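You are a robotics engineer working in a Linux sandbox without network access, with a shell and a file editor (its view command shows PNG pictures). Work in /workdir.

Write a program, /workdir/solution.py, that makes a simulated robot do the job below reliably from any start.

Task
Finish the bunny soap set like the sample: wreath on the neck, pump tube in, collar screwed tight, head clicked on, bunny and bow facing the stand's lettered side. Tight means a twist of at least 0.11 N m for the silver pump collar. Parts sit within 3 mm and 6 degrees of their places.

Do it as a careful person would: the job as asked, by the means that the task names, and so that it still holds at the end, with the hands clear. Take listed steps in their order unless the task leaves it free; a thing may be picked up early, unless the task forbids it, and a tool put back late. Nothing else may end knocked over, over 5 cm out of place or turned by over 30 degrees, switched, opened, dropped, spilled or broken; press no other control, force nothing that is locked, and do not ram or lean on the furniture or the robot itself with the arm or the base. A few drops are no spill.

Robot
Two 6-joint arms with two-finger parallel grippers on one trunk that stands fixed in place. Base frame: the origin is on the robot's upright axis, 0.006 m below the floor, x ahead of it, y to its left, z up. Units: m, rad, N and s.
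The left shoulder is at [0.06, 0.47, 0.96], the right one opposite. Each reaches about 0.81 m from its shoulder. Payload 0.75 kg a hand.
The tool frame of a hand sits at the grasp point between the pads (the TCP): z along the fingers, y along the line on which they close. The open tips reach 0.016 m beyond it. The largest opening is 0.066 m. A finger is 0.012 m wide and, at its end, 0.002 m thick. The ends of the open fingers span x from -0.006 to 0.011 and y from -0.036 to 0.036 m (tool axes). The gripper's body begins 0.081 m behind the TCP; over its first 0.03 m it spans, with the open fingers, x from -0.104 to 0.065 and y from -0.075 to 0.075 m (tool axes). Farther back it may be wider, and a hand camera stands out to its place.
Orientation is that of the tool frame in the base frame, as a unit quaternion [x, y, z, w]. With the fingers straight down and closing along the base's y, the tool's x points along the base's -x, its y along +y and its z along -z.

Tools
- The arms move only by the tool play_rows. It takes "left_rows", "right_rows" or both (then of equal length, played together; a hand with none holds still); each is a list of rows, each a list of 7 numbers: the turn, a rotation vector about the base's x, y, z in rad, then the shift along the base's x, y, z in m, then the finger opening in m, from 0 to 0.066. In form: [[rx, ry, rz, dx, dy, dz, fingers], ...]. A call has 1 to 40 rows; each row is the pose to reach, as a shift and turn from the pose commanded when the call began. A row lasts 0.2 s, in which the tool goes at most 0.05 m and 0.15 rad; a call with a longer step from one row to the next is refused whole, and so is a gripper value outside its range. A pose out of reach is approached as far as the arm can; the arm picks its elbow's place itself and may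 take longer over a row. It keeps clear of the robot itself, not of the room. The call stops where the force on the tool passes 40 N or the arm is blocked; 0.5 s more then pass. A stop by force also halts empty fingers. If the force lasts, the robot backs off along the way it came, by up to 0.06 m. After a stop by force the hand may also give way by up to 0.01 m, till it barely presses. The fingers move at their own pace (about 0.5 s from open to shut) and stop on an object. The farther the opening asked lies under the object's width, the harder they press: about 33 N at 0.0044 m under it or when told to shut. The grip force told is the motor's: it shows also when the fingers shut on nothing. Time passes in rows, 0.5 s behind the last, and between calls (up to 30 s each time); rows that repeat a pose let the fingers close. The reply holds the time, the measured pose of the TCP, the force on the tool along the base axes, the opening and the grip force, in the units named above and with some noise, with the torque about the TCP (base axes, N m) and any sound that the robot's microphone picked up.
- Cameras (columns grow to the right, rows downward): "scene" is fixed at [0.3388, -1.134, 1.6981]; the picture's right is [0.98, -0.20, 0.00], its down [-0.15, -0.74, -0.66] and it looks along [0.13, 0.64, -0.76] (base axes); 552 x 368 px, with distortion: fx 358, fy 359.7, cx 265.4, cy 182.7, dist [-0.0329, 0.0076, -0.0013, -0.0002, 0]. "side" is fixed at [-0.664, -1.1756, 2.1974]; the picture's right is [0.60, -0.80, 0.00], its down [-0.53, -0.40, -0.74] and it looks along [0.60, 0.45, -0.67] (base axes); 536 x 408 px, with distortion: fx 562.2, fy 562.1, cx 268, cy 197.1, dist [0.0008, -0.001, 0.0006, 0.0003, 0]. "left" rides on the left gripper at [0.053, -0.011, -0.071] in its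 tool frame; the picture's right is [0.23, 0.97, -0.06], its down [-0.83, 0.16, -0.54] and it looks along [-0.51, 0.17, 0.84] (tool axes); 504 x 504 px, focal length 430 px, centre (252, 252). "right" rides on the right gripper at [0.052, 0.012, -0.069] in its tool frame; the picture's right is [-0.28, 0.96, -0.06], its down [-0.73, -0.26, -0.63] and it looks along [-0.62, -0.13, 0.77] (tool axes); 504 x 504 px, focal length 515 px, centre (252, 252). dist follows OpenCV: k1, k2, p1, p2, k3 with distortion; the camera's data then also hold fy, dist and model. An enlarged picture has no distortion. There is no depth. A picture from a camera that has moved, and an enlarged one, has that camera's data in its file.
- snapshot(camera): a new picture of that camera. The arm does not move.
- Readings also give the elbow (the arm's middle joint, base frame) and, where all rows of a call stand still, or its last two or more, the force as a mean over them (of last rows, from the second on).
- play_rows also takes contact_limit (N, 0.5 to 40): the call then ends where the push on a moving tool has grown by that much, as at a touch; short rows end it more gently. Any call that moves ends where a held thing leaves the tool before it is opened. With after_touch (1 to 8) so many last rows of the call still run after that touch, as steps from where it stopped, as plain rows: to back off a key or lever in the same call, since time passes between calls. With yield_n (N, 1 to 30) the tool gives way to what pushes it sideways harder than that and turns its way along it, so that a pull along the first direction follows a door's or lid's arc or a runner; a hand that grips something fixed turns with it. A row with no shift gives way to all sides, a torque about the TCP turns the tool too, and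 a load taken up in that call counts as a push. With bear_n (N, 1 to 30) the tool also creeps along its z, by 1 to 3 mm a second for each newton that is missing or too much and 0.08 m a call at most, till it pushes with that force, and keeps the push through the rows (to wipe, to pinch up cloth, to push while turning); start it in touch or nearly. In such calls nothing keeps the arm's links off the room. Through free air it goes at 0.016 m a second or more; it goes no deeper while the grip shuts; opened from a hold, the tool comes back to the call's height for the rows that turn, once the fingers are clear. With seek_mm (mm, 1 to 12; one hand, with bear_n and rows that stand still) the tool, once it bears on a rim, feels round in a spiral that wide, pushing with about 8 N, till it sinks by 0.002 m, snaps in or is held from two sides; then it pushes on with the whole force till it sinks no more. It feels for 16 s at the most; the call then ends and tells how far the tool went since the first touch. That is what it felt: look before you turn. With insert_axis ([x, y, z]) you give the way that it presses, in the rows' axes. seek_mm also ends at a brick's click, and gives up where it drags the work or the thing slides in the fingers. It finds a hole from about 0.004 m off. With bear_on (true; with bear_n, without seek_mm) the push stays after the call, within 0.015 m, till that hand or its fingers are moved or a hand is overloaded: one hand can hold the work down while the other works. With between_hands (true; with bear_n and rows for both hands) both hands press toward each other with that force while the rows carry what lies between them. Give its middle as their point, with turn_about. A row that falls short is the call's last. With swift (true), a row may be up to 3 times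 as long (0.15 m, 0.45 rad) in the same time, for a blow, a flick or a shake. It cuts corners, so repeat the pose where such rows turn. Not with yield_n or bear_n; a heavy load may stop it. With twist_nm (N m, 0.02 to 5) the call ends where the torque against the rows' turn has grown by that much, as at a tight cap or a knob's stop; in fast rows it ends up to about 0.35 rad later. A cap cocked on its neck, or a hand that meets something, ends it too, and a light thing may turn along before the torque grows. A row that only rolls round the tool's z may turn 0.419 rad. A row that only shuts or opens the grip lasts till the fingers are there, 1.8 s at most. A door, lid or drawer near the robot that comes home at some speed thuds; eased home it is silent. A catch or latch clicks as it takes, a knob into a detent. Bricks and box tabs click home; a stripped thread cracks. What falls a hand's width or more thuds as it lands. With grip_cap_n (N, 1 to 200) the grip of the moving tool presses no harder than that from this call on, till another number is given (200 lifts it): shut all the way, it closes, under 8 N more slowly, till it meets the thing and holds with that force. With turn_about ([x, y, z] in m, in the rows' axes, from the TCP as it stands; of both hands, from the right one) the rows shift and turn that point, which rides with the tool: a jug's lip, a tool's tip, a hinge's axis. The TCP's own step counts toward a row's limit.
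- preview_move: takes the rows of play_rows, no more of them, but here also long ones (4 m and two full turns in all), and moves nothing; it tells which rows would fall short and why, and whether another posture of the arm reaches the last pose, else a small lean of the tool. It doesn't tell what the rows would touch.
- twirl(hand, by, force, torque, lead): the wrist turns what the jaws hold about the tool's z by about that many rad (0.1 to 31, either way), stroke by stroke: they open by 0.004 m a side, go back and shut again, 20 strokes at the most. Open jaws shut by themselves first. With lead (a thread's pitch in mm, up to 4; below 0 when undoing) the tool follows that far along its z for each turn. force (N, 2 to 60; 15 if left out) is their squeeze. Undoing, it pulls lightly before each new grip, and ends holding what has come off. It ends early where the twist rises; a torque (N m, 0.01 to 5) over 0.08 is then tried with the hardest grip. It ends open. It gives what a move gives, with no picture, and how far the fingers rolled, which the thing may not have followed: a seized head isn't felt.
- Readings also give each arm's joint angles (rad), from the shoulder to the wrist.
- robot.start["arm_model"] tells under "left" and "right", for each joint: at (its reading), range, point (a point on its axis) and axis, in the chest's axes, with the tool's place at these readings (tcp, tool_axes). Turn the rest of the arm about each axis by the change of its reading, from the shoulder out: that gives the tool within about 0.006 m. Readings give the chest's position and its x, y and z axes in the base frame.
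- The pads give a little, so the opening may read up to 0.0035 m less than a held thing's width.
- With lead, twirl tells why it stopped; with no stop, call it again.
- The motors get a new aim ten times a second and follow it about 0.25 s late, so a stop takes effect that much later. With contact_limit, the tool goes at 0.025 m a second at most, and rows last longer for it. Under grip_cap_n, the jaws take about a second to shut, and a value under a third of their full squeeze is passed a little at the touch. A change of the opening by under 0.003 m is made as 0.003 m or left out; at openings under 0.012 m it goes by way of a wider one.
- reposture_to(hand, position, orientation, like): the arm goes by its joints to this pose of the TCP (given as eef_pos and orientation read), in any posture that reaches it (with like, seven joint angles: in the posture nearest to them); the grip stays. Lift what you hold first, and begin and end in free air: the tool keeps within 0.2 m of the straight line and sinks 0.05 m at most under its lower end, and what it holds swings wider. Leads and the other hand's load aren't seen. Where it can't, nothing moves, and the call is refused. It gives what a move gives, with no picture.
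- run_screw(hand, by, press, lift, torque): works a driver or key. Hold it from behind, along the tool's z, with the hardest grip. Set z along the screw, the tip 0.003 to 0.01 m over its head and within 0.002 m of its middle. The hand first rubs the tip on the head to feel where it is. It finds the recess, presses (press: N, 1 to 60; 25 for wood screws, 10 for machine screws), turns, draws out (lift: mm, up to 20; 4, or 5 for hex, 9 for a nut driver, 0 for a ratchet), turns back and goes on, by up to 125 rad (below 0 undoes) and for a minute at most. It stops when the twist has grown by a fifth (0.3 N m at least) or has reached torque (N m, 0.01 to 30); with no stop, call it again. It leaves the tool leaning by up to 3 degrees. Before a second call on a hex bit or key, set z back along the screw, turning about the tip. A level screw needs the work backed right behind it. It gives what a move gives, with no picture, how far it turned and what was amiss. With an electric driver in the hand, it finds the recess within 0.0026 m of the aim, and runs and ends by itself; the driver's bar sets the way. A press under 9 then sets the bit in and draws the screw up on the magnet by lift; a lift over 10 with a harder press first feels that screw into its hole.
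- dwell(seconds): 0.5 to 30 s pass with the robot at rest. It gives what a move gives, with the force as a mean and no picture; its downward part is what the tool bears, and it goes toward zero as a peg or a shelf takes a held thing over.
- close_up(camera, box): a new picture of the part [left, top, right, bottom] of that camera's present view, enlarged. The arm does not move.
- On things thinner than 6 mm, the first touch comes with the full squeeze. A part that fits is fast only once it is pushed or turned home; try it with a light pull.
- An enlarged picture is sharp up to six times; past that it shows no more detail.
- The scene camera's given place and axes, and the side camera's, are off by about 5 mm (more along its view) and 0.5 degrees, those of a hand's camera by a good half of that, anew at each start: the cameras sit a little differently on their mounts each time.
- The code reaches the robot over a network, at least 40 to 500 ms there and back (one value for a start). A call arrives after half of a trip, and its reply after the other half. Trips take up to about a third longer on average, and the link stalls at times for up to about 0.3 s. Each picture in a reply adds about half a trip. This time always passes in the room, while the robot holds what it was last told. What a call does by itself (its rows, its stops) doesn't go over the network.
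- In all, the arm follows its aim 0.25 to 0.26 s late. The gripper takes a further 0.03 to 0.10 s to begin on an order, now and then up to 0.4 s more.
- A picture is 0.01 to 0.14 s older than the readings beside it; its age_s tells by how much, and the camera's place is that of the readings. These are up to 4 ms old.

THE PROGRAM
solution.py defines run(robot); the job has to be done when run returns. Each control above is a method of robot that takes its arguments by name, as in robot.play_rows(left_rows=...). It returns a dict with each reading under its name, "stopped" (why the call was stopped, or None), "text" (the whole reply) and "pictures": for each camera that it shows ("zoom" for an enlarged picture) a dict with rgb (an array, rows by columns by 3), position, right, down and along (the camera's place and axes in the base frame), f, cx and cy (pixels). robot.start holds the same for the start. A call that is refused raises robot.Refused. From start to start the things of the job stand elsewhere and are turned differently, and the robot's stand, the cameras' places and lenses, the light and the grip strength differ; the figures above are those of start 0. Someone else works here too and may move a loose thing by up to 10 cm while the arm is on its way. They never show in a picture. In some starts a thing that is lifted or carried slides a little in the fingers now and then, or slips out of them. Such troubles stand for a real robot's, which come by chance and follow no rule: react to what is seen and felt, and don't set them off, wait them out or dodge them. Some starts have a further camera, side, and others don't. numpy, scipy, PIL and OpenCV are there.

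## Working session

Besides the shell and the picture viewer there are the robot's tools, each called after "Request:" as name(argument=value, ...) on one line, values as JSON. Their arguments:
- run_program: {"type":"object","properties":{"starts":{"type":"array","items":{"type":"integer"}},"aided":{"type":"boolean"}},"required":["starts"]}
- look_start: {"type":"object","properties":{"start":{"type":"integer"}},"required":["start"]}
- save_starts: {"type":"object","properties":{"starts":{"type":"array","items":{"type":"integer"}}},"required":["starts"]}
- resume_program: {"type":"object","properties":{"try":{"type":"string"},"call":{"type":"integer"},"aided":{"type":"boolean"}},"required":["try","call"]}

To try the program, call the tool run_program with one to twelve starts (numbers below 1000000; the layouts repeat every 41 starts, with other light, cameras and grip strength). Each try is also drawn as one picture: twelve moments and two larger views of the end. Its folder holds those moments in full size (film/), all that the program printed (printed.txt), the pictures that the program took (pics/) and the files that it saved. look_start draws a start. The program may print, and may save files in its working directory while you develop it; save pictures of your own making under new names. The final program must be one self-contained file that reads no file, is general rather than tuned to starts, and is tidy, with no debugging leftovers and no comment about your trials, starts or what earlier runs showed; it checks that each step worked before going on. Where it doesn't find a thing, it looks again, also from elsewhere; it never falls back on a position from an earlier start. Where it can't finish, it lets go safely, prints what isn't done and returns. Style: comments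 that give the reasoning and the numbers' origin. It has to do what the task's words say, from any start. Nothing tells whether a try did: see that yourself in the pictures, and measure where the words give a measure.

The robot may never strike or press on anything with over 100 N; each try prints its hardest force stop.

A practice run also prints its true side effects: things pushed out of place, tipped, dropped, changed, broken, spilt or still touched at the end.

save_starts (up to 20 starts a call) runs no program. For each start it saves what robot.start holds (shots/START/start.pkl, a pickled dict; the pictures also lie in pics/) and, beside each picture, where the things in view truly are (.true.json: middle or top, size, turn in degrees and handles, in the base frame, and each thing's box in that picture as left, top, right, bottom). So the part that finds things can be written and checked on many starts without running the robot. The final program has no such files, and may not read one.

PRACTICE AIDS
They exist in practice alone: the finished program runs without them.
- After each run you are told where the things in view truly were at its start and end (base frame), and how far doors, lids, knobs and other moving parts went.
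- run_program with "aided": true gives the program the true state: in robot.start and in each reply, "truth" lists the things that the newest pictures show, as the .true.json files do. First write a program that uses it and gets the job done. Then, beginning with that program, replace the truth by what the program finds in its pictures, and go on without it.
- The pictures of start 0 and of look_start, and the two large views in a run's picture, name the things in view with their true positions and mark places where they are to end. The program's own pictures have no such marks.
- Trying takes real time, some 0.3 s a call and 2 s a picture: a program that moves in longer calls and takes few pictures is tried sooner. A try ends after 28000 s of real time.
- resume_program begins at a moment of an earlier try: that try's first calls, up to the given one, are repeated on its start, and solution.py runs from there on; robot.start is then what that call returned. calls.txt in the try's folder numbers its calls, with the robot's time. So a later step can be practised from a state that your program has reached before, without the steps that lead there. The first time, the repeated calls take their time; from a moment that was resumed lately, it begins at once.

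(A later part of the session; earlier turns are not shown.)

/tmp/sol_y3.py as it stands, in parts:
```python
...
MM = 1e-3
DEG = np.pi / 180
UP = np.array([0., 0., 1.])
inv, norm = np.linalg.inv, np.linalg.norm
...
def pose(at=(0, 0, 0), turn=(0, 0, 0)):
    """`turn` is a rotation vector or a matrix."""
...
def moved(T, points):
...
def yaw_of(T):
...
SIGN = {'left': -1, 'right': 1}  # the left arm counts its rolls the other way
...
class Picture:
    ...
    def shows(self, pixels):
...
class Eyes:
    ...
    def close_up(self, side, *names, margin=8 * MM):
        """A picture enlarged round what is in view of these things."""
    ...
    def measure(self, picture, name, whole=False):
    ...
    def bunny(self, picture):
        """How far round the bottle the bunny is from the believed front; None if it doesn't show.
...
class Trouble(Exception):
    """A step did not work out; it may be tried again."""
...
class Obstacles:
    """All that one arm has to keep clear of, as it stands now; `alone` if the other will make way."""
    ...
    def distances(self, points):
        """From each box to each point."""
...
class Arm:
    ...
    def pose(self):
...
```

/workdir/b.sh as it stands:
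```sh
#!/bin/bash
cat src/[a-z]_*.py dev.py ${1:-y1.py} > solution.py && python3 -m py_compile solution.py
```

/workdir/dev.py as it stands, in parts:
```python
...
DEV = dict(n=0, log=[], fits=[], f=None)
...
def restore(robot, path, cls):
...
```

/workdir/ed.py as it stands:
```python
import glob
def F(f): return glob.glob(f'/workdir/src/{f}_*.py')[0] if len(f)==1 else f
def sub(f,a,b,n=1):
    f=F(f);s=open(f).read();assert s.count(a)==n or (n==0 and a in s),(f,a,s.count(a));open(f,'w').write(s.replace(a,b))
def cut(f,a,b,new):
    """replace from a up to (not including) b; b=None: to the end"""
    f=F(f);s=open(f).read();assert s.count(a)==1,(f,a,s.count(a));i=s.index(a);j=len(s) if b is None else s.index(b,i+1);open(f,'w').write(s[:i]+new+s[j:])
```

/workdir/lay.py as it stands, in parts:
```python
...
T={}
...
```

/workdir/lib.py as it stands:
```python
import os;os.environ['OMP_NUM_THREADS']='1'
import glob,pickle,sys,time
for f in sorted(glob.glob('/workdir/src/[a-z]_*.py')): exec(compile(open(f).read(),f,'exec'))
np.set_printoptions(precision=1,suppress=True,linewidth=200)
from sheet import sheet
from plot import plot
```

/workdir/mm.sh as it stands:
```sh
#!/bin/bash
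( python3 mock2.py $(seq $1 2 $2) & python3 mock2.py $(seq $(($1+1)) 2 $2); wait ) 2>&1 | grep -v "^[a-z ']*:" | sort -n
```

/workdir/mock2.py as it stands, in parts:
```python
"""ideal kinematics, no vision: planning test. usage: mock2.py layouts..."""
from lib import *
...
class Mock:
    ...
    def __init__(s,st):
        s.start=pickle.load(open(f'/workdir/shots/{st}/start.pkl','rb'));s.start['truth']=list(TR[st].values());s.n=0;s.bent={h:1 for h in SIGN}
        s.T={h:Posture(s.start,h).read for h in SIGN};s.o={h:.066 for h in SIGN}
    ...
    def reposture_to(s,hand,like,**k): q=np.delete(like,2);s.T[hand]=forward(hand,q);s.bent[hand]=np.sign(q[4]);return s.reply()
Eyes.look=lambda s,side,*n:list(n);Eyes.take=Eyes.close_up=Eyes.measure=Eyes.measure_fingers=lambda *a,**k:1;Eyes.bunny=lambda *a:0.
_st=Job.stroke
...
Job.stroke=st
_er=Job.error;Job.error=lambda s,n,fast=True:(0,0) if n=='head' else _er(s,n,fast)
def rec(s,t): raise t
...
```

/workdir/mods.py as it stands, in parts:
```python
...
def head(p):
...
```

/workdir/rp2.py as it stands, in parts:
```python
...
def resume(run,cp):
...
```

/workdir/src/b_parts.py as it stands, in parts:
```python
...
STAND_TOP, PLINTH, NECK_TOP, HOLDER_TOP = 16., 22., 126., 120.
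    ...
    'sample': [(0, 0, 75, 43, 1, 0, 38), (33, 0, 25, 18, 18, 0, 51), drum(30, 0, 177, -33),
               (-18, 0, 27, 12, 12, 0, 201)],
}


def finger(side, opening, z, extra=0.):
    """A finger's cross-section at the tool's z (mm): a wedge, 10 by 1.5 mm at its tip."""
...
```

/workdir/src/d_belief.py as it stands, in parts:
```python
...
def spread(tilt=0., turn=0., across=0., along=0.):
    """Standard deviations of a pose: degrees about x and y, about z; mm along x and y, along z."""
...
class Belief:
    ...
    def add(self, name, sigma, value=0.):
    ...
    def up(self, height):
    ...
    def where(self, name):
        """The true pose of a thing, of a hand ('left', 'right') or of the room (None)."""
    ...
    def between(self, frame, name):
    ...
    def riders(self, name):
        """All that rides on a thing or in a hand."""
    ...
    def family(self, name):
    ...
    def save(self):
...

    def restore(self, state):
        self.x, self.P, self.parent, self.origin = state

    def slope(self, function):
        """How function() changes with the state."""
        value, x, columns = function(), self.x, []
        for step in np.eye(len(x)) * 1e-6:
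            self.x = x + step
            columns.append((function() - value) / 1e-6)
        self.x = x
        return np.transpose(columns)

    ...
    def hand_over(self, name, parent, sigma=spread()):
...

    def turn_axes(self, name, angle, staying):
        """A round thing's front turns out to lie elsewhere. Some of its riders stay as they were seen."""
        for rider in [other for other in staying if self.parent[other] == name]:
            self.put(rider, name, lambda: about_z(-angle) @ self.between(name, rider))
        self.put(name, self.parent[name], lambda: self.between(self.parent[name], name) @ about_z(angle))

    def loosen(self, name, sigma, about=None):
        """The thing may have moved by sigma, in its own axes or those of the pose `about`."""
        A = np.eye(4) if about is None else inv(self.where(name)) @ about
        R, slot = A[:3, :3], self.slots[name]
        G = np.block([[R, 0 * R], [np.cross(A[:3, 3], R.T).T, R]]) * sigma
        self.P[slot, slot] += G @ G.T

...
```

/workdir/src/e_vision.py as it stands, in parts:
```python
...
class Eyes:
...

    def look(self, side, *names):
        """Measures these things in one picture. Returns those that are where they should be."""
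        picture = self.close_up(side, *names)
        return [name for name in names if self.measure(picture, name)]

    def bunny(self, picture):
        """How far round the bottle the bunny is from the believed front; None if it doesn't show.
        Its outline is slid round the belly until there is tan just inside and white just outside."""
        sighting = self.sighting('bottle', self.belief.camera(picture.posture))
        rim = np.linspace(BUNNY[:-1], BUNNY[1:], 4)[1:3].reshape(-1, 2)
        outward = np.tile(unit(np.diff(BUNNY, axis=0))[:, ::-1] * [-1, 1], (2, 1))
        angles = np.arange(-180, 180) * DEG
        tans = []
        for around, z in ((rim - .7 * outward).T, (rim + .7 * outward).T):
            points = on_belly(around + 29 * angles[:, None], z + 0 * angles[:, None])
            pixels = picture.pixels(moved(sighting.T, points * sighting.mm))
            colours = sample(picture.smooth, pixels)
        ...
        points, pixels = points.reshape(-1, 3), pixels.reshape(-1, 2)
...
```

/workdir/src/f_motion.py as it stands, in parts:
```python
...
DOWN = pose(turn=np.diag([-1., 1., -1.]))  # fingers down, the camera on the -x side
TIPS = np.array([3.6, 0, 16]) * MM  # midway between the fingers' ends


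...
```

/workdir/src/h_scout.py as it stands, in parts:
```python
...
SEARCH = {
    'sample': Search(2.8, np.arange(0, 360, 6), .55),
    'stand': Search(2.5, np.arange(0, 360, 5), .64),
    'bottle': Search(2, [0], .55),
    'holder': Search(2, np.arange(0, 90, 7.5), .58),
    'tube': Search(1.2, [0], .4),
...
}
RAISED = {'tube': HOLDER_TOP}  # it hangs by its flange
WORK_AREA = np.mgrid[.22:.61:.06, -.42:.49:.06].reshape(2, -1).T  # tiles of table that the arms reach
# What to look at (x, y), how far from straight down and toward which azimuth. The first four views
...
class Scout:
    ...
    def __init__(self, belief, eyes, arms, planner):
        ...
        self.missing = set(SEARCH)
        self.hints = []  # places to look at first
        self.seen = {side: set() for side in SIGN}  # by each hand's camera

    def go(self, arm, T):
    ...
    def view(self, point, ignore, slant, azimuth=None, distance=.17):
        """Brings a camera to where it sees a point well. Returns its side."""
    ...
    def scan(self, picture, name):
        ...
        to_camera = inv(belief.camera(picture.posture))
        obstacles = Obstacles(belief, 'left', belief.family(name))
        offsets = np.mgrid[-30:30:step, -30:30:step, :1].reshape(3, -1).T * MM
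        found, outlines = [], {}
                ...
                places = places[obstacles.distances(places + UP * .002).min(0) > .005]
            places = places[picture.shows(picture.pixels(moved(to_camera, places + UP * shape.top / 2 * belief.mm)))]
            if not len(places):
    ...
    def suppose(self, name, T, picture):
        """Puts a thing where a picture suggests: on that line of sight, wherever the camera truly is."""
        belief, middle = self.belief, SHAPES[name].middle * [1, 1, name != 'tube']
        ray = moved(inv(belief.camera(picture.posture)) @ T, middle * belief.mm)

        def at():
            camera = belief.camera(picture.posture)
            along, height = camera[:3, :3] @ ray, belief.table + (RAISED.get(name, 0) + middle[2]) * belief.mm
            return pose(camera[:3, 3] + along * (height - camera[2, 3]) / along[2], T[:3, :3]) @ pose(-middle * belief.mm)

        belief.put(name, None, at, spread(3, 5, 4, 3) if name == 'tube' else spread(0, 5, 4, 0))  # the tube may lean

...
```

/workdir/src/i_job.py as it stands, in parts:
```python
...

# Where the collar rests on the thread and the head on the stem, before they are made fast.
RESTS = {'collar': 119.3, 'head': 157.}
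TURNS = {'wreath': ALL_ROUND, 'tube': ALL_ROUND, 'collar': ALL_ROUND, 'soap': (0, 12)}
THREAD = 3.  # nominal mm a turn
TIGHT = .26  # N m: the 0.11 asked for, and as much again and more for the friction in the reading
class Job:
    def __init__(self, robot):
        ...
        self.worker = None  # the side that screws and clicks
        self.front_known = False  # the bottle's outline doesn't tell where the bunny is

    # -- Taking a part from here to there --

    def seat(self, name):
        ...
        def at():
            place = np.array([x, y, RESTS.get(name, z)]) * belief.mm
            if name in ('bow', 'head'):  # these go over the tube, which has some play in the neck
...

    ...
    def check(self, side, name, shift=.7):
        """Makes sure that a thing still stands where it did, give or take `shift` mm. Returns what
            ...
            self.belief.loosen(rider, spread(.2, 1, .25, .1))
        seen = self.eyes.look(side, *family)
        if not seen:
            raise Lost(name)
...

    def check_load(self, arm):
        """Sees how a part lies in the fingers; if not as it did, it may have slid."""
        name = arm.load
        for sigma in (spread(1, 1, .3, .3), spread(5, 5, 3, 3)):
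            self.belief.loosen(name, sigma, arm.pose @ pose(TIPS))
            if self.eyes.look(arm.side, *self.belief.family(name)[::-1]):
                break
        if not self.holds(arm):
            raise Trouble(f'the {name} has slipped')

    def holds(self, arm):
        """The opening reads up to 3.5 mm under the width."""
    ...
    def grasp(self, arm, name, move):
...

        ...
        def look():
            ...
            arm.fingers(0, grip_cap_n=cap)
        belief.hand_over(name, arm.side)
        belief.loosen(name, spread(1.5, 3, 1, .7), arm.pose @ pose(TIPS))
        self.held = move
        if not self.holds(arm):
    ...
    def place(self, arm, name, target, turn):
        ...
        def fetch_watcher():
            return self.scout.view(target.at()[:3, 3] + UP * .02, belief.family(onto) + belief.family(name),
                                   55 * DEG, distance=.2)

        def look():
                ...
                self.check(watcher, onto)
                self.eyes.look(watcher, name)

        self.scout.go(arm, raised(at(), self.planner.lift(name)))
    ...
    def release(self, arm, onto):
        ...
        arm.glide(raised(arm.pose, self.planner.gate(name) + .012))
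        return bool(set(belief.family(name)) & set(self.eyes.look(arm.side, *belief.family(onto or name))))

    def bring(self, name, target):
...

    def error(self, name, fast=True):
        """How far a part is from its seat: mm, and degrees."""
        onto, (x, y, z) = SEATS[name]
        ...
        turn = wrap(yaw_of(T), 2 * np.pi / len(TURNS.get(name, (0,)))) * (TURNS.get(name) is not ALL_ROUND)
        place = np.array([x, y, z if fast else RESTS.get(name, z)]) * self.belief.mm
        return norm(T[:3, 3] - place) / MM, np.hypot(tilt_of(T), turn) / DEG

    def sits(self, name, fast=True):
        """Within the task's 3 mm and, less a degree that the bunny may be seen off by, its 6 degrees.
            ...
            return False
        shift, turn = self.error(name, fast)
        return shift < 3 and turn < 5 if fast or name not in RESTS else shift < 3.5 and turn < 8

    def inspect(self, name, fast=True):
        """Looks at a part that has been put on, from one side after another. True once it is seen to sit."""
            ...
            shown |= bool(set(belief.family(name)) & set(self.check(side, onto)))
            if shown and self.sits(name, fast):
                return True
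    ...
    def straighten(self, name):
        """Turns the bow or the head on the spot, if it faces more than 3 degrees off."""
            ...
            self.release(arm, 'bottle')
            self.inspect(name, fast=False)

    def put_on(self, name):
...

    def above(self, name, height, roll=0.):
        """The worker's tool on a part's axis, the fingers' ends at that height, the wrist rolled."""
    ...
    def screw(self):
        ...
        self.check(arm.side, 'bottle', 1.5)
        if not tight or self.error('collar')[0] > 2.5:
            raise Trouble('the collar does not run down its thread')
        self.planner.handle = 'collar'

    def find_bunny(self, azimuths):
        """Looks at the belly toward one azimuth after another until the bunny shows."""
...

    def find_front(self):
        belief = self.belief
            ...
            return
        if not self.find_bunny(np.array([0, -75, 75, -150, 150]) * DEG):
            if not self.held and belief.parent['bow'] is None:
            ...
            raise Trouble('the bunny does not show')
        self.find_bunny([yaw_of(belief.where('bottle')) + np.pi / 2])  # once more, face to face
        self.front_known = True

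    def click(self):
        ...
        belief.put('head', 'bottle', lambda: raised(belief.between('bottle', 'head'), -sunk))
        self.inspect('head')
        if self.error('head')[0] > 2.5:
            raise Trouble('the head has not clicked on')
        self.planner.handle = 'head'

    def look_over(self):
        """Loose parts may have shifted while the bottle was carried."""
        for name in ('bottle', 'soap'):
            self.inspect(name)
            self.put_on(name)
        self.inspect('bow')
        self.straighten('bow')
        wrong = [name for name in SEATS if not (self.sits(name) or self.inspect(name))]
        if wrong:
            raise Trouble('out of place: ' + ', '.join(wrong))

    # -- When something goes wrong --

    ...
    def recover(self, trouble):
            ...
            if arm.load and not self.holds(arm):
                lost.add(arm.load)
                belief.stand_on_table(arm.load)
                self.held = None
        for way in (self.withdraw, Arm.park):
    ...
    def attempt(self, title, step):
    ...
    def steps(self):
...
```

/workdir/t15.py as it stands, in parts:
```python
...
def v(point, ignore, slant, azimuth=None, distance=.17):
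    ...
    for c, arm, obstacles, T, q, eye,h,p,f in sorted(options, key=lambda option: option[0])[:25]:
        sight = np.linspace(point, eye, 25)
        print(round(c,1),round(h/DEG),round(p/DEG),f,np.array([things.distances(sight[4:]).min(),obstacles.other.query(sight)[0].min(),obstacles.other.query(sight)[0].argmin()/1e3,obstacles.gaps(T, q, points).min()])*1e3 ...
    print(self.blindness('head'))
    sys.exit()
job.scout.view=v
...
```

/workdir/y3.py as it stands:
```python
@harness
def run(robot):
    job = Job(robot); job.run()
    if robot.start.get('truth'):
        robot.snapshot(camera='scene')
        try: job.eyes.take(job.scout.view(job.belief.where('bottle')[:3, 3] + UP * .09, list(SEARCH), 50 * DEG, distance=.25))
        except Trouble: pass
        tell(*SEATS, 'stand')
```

```bash
cd /workdir && cat > /tmp/e.py <<'E'
import sys;sys.path.insert(0,'/workdir')
from ed import *
# TIPS moves to the parts
sub('f',"TIPS = np.array([3.6, 0, 16]) * MM  # midway between the fingers' ends\n","")
sub('b',"""               (-18, 0, 27, 12, 12, 0, 201)],
}
""","""               (-18, 0, 27, 12, 12, 0, 201)],
}

TIPS = np.array([3.6, 0, 16]) * MM  # midway between the fingers' ends, in the tool's axes
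""")
cut('d',"    def restore(self, state):","    def slope",'''    def restore(self, state):
        self.x, self.P, self.parent, self.origin = (entry.copy() for entry in state)

''')
cut('d',"    def loosen(self","        R, slot = A",'''    def loosen(self, name, sigma):
        """The thing may have moved by sigma: in its own axes or, in a hand, about the fingers' ends."""
        A = self.between(name, self.parent[name]) @ pose(TIPS) if self.parent.get(name) in SIGN else np.eye(4)
''')
cut('e',"    def look(self","    def bunny",'''    def look(self, side, *names, jolts=()):
        """Measures these things in one picture. Returns those that are where they should be.
        A round body still fits when its spout has swung aside. So the picture is read again for
        each jolt (what may have moved, and how far); that reading counts if it agrees clearly better."""
        picture, calm, readings = self.close_up(side, *names), self.belief.save(), []
        for jolt in [{}, *filter(None, jolts)]:
            self.belief.restore(calm)
            for name, sigma in jolt.items():
                self.belief.loosen(name, sigma)
            scores = [self.measure(picture, name) for name in names]
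            merit = np.maximum(scores, .38).sum() - .04 * np.sqrt(len(names)) * bool(jolt)
            readings.append((merit, scores, self.belief.save()))
        _, scores, state = max(readings, key=lambda reading: reading[0])
        self.belief.restore(state)
        return [name for name, score in zip(names, scores) if score]

''')
sub('g',"""            sight = np.linspace(point, eye, 25)
            if (things.distances(sight[4:]).min() > .012 and obstacles.other.query(sight)[0].min() > .035
""","""            sight = np.linspace(point, eye, 25)
            past_hand = obstacles.other.query(sight)[0]  # the other hand may be at work right by the point
            if (things.distances(sight[4:]).min() > .012 and past_hand.min() > min(.035, .6 * past_hand[0])
""")
# perches
sub('h',"RAISED = {'tube': HOLDER_TOP}  # it hangs by its flange\n","PERCHES = {None: 0, 'holder': HOLDER_TOP, 'stand': STAND_TOP}  # heights of what a loose part may be on\n")
sub('h',"""        self.hints = []  # places to look at first
""","""        self.hints = []  # places to look at first
        self.dropped = set()  # these may have landed on the stand
""")
cut('h',"        obstacles = Obstacles(belief, 'left', belief.family(name))\n        offsets","            places = places[picture.shows",'''        perches = ['holder'] if name == 'tube' else [None, 'stand'] if name in self.dropped else [None]
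        obstacles = {perch: Obstacles(belief, 'left', set(SEARCH) - {perch} if perch else belief.family(name))
                     for perch in perches}
        offsets = np.mgrid[-30:30:step, -30:30:step, :1].reshape(3, -1).T * MM
        found, outlines = [], {}
        for perch, (x, y) in itertools.product(perches, WORK_AREA):
            middle = np.array([x, y, belief.table + PERCHES[perch] * belief.mm])
            gaps = obstacles[perch].distances(middle + offsets + UP * .002).min(0)
            places = middle + offsets[gaps < .03 if perch else gaps > .005]
''')
sub('h',"""        ray = moved(inv(belief.camera(picture.posture)) @ T, middle * belief.mm)

        def at():
            camera = belief.camera(picture.posture)
            along, height = camera[:3, :3] @ ray, belief.table + (RAISED.get(name, 0) + middle[2]) * belief.mm
""","""        ray = moved(inv(belief.camera(picture.posture)) @ T, middle * belief.mm)
        level = round((T[2, 3] - belief.table) / belief.mm)

        def at():
            camera = belief.camera(picture.posture)
            along, height = camera[:3, :3] @ ray, belief.table + (level + middle[2]) * belief.mm
""")
sub('h',"spread(3, 5, 4, 3) if name == 'tube' else spread(0, 5, 4, 0))  # the tube may lean","spread(3, 5, 4, 3) if level else spread(0, 5, 4, 0))  # on a perch it may lean")
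# job
sub('i',"""# Where the collar rests on the thread and the head on the stem, before they are made fast.
RESTS = {'collar': 119.3, 'head': 157.}
""","")
sub('i',"""        self.front_known = False  # the bottle's outline doesn't tell where the bunny is
""","""        self.front_known = False  # the bottle's outline doesn't tell where the bunny is
        self.rests = {'collar': 119.3, 'head': 157.}  # their heights on thread and stem, till they are fast
""")
sub('i',"place = np.array([x, y, RESTS.get(name, z)]) * belief.mm","place = np.array([x, y, self.rests.get(name, z)]) * belief.mm")
sub('i',"""        seen = self.eyes.look(side, *family)
""","""        seen = self.eyes.look(side, *family, jolts=[
            {name: spread(0, 0, 3, 0), side + ' flex': spread(.4, .4, 4, 5)},  # as in an untried posture
            {part: spread(3, 10, 1, 1) for part in ('bow', 'head') if part in family}])
""")
cut('i',"        name = arm.load\n        for sigma in","        if not self.holds(arm):\n            raise Trouble(f'the {name} has slipped",'''        name = arm.load
        self.belief.loosen(name, spread(1, 1, .3, .3))
        self.eyes.look(arm.side, *self.belief.family(name)[::-1], jolts=[{name: JOLT}])
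''')
sub('i',"""        belief.hand_over(name, arm.side)
        belief.loosen(name, spread(1.5, 3, 1, .7), arm.pose @ pose(TIPS))
""","""        belief.hand_over(name, arm.side, spread(1.5, 3, 1, .7))
""")
sub('i',"THREAD = 3.","JOLT = spread(6, 10, 3, 3)  # of a part that slides in the fingers or tumbles from them\nTHREAD = 3.")
sub('i',"""            return self.scout.view(target.at()[:3, 3] + UP * .02, belief.family(onto) + belief.family(name),
                                   55 * DEG, distance=.2)
""","""            return self.scout.view(target.at()[:3, 3] + UP * (.02 if onto == 'stand' else -.005),
                                   belief.family(onto) + belief.family(name), 55 * DEG, distance=.2)
""")
sub('i',"""                self.eyes.look(watcher, name)
""","""                self.eyes.look(watcher, name, jolts=[{name: JOLT}])
                self.eyes.look(arm.side, *belief.family(onto))
""")
sub('i',"""        return bool(set(belief.family(name)) & set(self.eyes.look(arm.side, *belief.family(onto or name))))
""","""        seen = self.eyes.look(arm.side, *belief.family(onto or name), jolts=[{name: JOLT}] * (name != 'bottle'))
        return bool(set(belief.family(name)) & set(seen))
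""")
sub('i','''    def error(self, name, fast=True):
        """How far a part is from its seat: mm, and degrees."""''','''    def error(self, name, fast=False):
        """How far a part is from where it should be by now, or once it is fast: mm, and degrees."""''')
sub('i',"z if fast else RESTS.get(name, z)","z if fast else self.rests.get(name, z)")
sub('i',"def sits(self, name, fast=True)","def sits(self, name)")
sub('i',"""        shift, turn = self.error(name, fast)
        return shift < 3 and turn < 5 if fast or name not in RESTS else shift < 3.5 and turn < 8
""","""        shift, turn = self.error(name)
        return shift < 3.5 and turn < 8 if name in self.rests else shift < 3 and turn < 5
""")
sub('i',"def inspect(self, name, fast=True)","def inspect(self, name)")
sub('i',"self.sits(name, fast)","self.sits(name)")
sub('i',"name, fast=False)","name)",0)
sub('i',"def error(self, name):","def error(self, name, fast=False):")
sub('i',"self.error('collar')[0] > 2.5","self.error('collar', fast=True)[0] > 2.5")
sub('i',"""        self.planner.handle = 'collar'
""","""        self.made_fast('collar')
""")
sub('i',"""        self.inspect('head')
        if self.error('head')[0] > 2.5:
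            raise Trouble('the head has not clicked on')
        self.planner.handle = 'head'
""","""        if not self.inspect('head', lambda name: self.error(name, fast=True)[0] < 2.5):
            raise Trouble('the head has not clicked on')
        self.made_fast('head')
""")
sub('i','''    def inspect(self, name):
        """Looks at a part that has been put on, from one side after another. True once it is seen to sit."""''','''    def inspect(self, name, test=None):
        """Looks at a part that has been put on, from one side after another. True once it is seen
        to sit, or to pass another test."""''')
sub('i',"if shown and self.sits(name):","if shown and (test or self.sits)(name):")
sub('i',"    def above(self, name",'''    def made_fast(self, name):
        del self.rests[name]
        self.planner.handle = name

    def above(self, name''')
cut('i',"    def find_bunny","    def find_front",'''    def find_bunny(self, azimuths=None):
        """Looks at the belly toward one azimuth after another, or else face to face, until the
        bunny shows. If it is far from the believed front, bow and head have been misread too."""
        belief = self.belief
        for azimuth in azimuths or [yaw_of(belief.where('bottle')) / DEG + 90]:
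            side = self.scout.view((belief.where('bottle') @ belief.up(85))[:3, 3], belief.family('bottle'),
                                   60 * DEG, azimuth * DEG)
            self.check(side, 'bottle')
            angle = self.eyes.bunny(self.eyes.close_up(side, 'bottle'))
            if angle is not None:
                belief.turn_axes('bottle', angle, along=('bow', 'head') if abs(angle) > 20 * DEG else ())
                return True
        return False

''')
sub('i',"self.find_bunny(np.array([0, -75, 75, -150, 150]) * DEG)","self.find_bunny([0, -75, 75, -150, 150])")
sub('i',"        self.find_bunny([yaw_of(belief.where('bottle')) + np.pi / 2])  # once more, face to face\n","        self.find_bunny()\n")
sub('d','''    def turn_axes(self, name, angle, staying):
        """A round thing's front turns out to lie elsewhere. Some of its riders stay as they were seen."""
        for rider in [other for other in staying if self.parent[other] == name]:''','''    def turn_axes(self, name, angle, along):
        """A round thing's front turns out to lie elsewhere. Some riders turn along; the others stay."""
        for rider in [other for other in self.riders(name) if other not in along]:''')
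cut('i',"    def look_over","        wrong = [",'''    def look_over(self):
        """While the bottle was carried, loose parts may have shifted and it may have turned under its head."""
        self.find_bunny()
        for name in ('bottle', 'soap'):
            self.inspect(name)
            self.put_on(name)
        self.inspect('bow')
        self.straighten('bow')
        if not self.sits('head'):
            self.straighten('head')
            self.find_bunny()
''')
sub('mock2.py',"Eyes.look=lambda s,side,*n:list(n)","Eyes.look=lambda s,side,*n,**k:list(n)")
sub('mock2.py',"lambda s,n,fast=True","lambda s,n,fast=False")
E
python3 /tmp/e.py && grep -n "fast" src/i_job.py && ./b.sh y3.py
cat > t17.py <<'E'
# replay with the new look; prints where a jolt wins
import rp2;from rp2 import *
rp2.say=lambda *a:None
run,cp,step=sys.argv[1:4]
job,log=resume('runs/'+run,cp);B=job.belief
om,ol=job.eyes.measure,job.eyes.look;S=[]
def m(*a,**k): r=om(*a,**k);S.append(r);return r
def l(side,*n,**k):
    S.clear();t=time.time();r=ol(side,*n,**k);A=np.reshape(S,(-1,len(n)));M=np.maximum(A,.38).sum(1);M[1:]-=.04*len(n)**.5
    print(DEV['n'],n[0],*(A*100).round().astype(int),'JOLT' if M.argmax() else '',f'{time.time()-t:.1f}s');return r
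job.eyes.measure=m;job.eyes.look=l
try:
    for s in job.steps()[int(step):]: job.attempt(*s)
except End as e: print('end',e)
E
python3 t17.py 032_start91 head_on 6 2>&1 | tail -30;python3 t17.py 030_start60 collar_s 4 2>&1 | tail -5
```

```text
23:        self.rests = {'collar': 119.3, 'head': 157.}  # their heights on thread and stem, till they are fast
168:    def error(self, name, fast=False):
169:        """How far a part is from where it should be by now, or once it is fast: mm, and degrees."""
173:        place = np.array([x, y, z if fast else self.rests.get(name, z)]) * self.belief.mm
178:        A part that only rests where it is to be made fast has more leeway."""
247:    def made_fast(self, name):
325:        if not tight or self.error('collar', fast=True)[0] > 2.5:
327:        self.made_fast('collar')
375:        if not self.inspect('head', lambda name: self.error(name, fast=True)[0] < 2.5):
377:        self.made_fast('head')
363 head [79] [79] [79]  0.3s
366 head [77] [77] [78]  0.3s
379 head [79] [79]  0.4s
382 head [75] [76]  0.4s
385 head [82] [82]  0.3s
389 head [79] [79]  0.4s
395 head [77] [77] [77]  0.3s
398 head [71] [71] [72]  0.3s
407 head [71] [71]  0.4s
410 head [57] [70] JOLT 0.4s
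411 bottle [ 0 40 47 70 74] [ 0 41 48 70 73] [ 0 40 47 70 75]  0.9s
414 head [73] [75]  0.5s
415 bottle [ 0 51 57 67 75] [ 0 52 57 67 75] [ 0 51 57 67 75]  0.9s
end 426
end 228
```

```bash
cd /workdir && python3 - <<'E'
from ed import *
sub('i',"""                lost.add(arm.load)
""","""                lost.add(arm.load)
                self.scout.dropped.add(arm.load)
""")
E
grep -n "recover\|seek\|CHECKP" runs/032_start88/dev.txt | tail -32 | head -12| cut -c1-150; cat > t18.py <<'E'
import rp2;from rp2 import *
def say(*a):
    if a[0] in('seek','>','<'): print(DEV['n'],*a)
rp2.say=say
job,log=resume('runs/032_start88','bottle_on');B=job.belief;job.rests={}
ot=job.scout.trial
def t(n,T,p):
    st=B.save();job.scout.suppose(n,T,p);r=job.eyes.measure(p,n,True);print('trial',T[:3,3]*1e3,round(r,2),B.where(n)[:3,3]*1e3);B.restore(st);return ot(n,T,p)
job.scout.trial=t
try: job.attempt(*job.steps()[-2])
except End as e: print('end',e)
E
python3 t18.py | tail -20
```

```text
1131:711 seek bottle False [492.4  93.1 761.9] -83
1139:719 seek bottle False [492.4  93.1 761.9] -83
1145:725 seek bottle False [492.3  93.1 761.9] -83
1152:733 seek bottle False [492.3  93.1 761.9] -83
1153:733 > recover (not found: bottle)
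1162:742 seek bottle False [492.3  93.  761.9] -83
1175:748 seek bottle False [492.3  93.  762. ] -83
1190:756 seek bottle False [492.3  93.  762. ] -83
1198:762 seek bottle False [492.3  93.  762. ] -83
1209:768 seek bottle False [492.4  93.  762. ] -83
1217:774 seek bottle False [492.4  93.  762. ] -83
1232:782 seek bottle False [492.4  93.  762. ] -83
532 < choose (bottle stand None) = (left/h195/p-12/t0/c1.2 stand)
532 > grasp (left bottle left/h195/p-12/t0/c1.2)
549 < sink ([360.   54.7 935.1]) = 0.0001538
553 > place (left bottle stand 0)
bottle on the stand: stopped in row 36 (left hand): the held thing left the tool; the commanded pose is now the measured one
555 > recover (stopped in row 36 (left hand): the held thing left the tool; the commanded pose is now the measured one)
563 < view ([493.3  90.8 847.1] (sample stand bottle holder tube wreath soap bow collar head) 0.3491) = left
trial [470.   86.  778.4] 0.41 [470.6  85.6 778.5]
trial [470.   86.  778.4] 0.48 [470.7  85.5 777.7]
trial [470.   86.  778.4] 0.55 [470.5  85.8 778.7]
trial [472.   86.  778.4] 0.38 [471.   85.6 777.3]
trial [470.   86.  778.4] 0.47 [470.6  85.7 778.9]
567 seek bottle True [470.5  85.8 778.7] -95
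572 < view ([470.2  85.9 863.9] (bottle wreath tube collar bow head) 1.047 0) = right
bottle on the stand: the bottle is not to be seen where it should be
573 > recover (the bottle is not to be seen where it should be)
end 573
```

```bash
cd /workdir && time ./mm.sh 0 19 | cut -c1-190; ./b.sh y3.py
```

```text
0 270 27s wreath:l12c2.8 B bottle:l-12c0.2->T tube:l12c5.4 collar:l12c4.0 B bow:r0c0.1->T bow:l24c10.9 head:r24c2.1 soap:r24c4.9 bottle:l0c0.0->T bottle:l-36c1.6
1 239 20s wreath:l0c2.1 B tube:l0c4.9 collar:r12c0.3->T collar:l0c3.5 B bow:l0c9.4 head:l-24c1.9 soap:l24c4.7 bottle:l24c0.6
2 233 20s wreath:l0c2.4 B bottle:l0c0.0->T tube:l0c4.5 collar:l-36c5.6 B bow:l0c9.4 head:l0c0.9 soap:l24c5.2 bottle:l-12c0.2
3 238 23s wreath:l12c2.4 B bottle:l0c0.0->T tube:l0c5.3 collar:l0c3.8 B bow:l24c12.0 head:l12c4.3 soap:l-12c8.4 bottle:l24c0.6
4 213 16s wreath:l12c3.0 B tube:l0c4.4 collar:l24c4.7 B bow:l0c10.3 head:l-12c0.8 soap:l-24c5.4 bottle:l12c0.2
5 257 37s wreath:l-12c2.9 B tube:l-12c4.5 collar:l0c3.0 B bow:l0c8.9 head:r0c0.1->T head:l0c0.5 bottle:l48c2.8->T soap:l-24c7.2 bottle:r36c1.7
6 255 23s wreath:l0c2.1 B bottle:l0c0.0->T tube:l12c4.9 collar:r24c4.1 B bow:l24c10.8 head:r-24c2.4 soap:r12c0.7->T soap:l24c4.7 bottle:l-12c1.6
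7 238 22s wreath:l0c2.1 B tube:l-12c4.9 collar:l24c4.4 B bow:l12c11.9 head:l0c1.2 soap:r12c0.2->T soap:l24c6.7 bottle:l-24c0.8
8 250 27s wreath:l0c2.2 B tube:l-12c5.3 collar:l0c3.8 B bow:r0c0.0->T bow:l0c9.9 head:r0c0.0->T head:l12c0.9 soap:r-12c4.7 bottle:l-24c0.6
9 289 29s wreath:l24c3.2 B bottle:l-12c0.3->T tube:l0c4.7 collar:l24c4.7 B bow:r0c0.1->T bow:l12c9.4 head:r0c0.0->T head:l12c0.8 soap:r12c4.3 bottle:l0c0.0->T bottle:r36c1.4
10 235 16s wreath:l-12c2.4 B bottle:l0c0.0->T tube:l0c5.0 collar:l24c4.4 B bow:l12c9.7 head:l-12c2.0 soap:r12c4.2 bottle:l24c0.6
11 241 23s wreath:l12c2.5 B tube:l24c4.4 collar:l0c3.7 B bow:l-24c14.1 head:l12c0.9 soap:r36c6.0 bottle:l-12c0.3->T bottle:r-12c0.3
12 261 27s wreath:l0c2.2 B bottle:l0c0.0->T tube:l0c5.2 collar:l24c4.9 B bow:r0c2.2->T bow:l12c10.3 head:l0c0.8 soap:l-12c5.5 bottle:l24c0.9
13 240 19s wreath:l0c2.3 B tube:l0c4.9 collar:l0c3.6 B bow:l0c9.5 head:l-12c1.7 soap:r0c6.0 bottle:l0c0.0->T bottle:r-24c0.6
14 254 22s wreath:l24c3.3 B tube:l-12c4.5 collar:l24c3.9 B bow:l0c9.0 head:r0c0.0->T head:l0c0.6 soap:r12c4.0 bottle:l0c0.0->T bottle:r-12c0.6
15 235 24s wreath:l12c2.4 B bottle:l0c0.0->T tube:l0c5.0 collar:l12c3.8 B bow:l0c9.8 head:l12c1.1 soap:r-24c9.1 bottle:l0c0.0
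16 255 23s wreath:l0c2.3 B bottle:l0c0.0->T tube:l0c5.1 collar:l0c3.7 B bow:r0c0.2->T bow:l0c9.7 head:l-12c0.9 soap:l0c4.1 bottle:l0c0.0
17 238 23s wreath:r48c5.5 B tube:l-12c4.8 collar:l0c3.4 B bow:l-12c9.5 head:r-36c2.1->T head:l0c0.6 soap:r-12c4.7 bottle:r60c4.1
18 258 24s wreath:l0c2.2 B tube:l-12c5.2 collar:l36c6.1 B bow:l-24c11.6 head:l0c1.1 soap:r0c0.5->T soap:r24c4.9 bottle:l0c0.1->T bottle:r24c0.7
19 235 17s wreath:l12c2.5 B bottle:l-12c0.2->T tube:l0c4.5 collar:r48c6.5 B bow:l0c9.1 head:l-24c1.3 soap:l24c4.8 bottle:l-36c2.9
real	3m57.231s
user	7m35.183s
sys	0m0.208s
```

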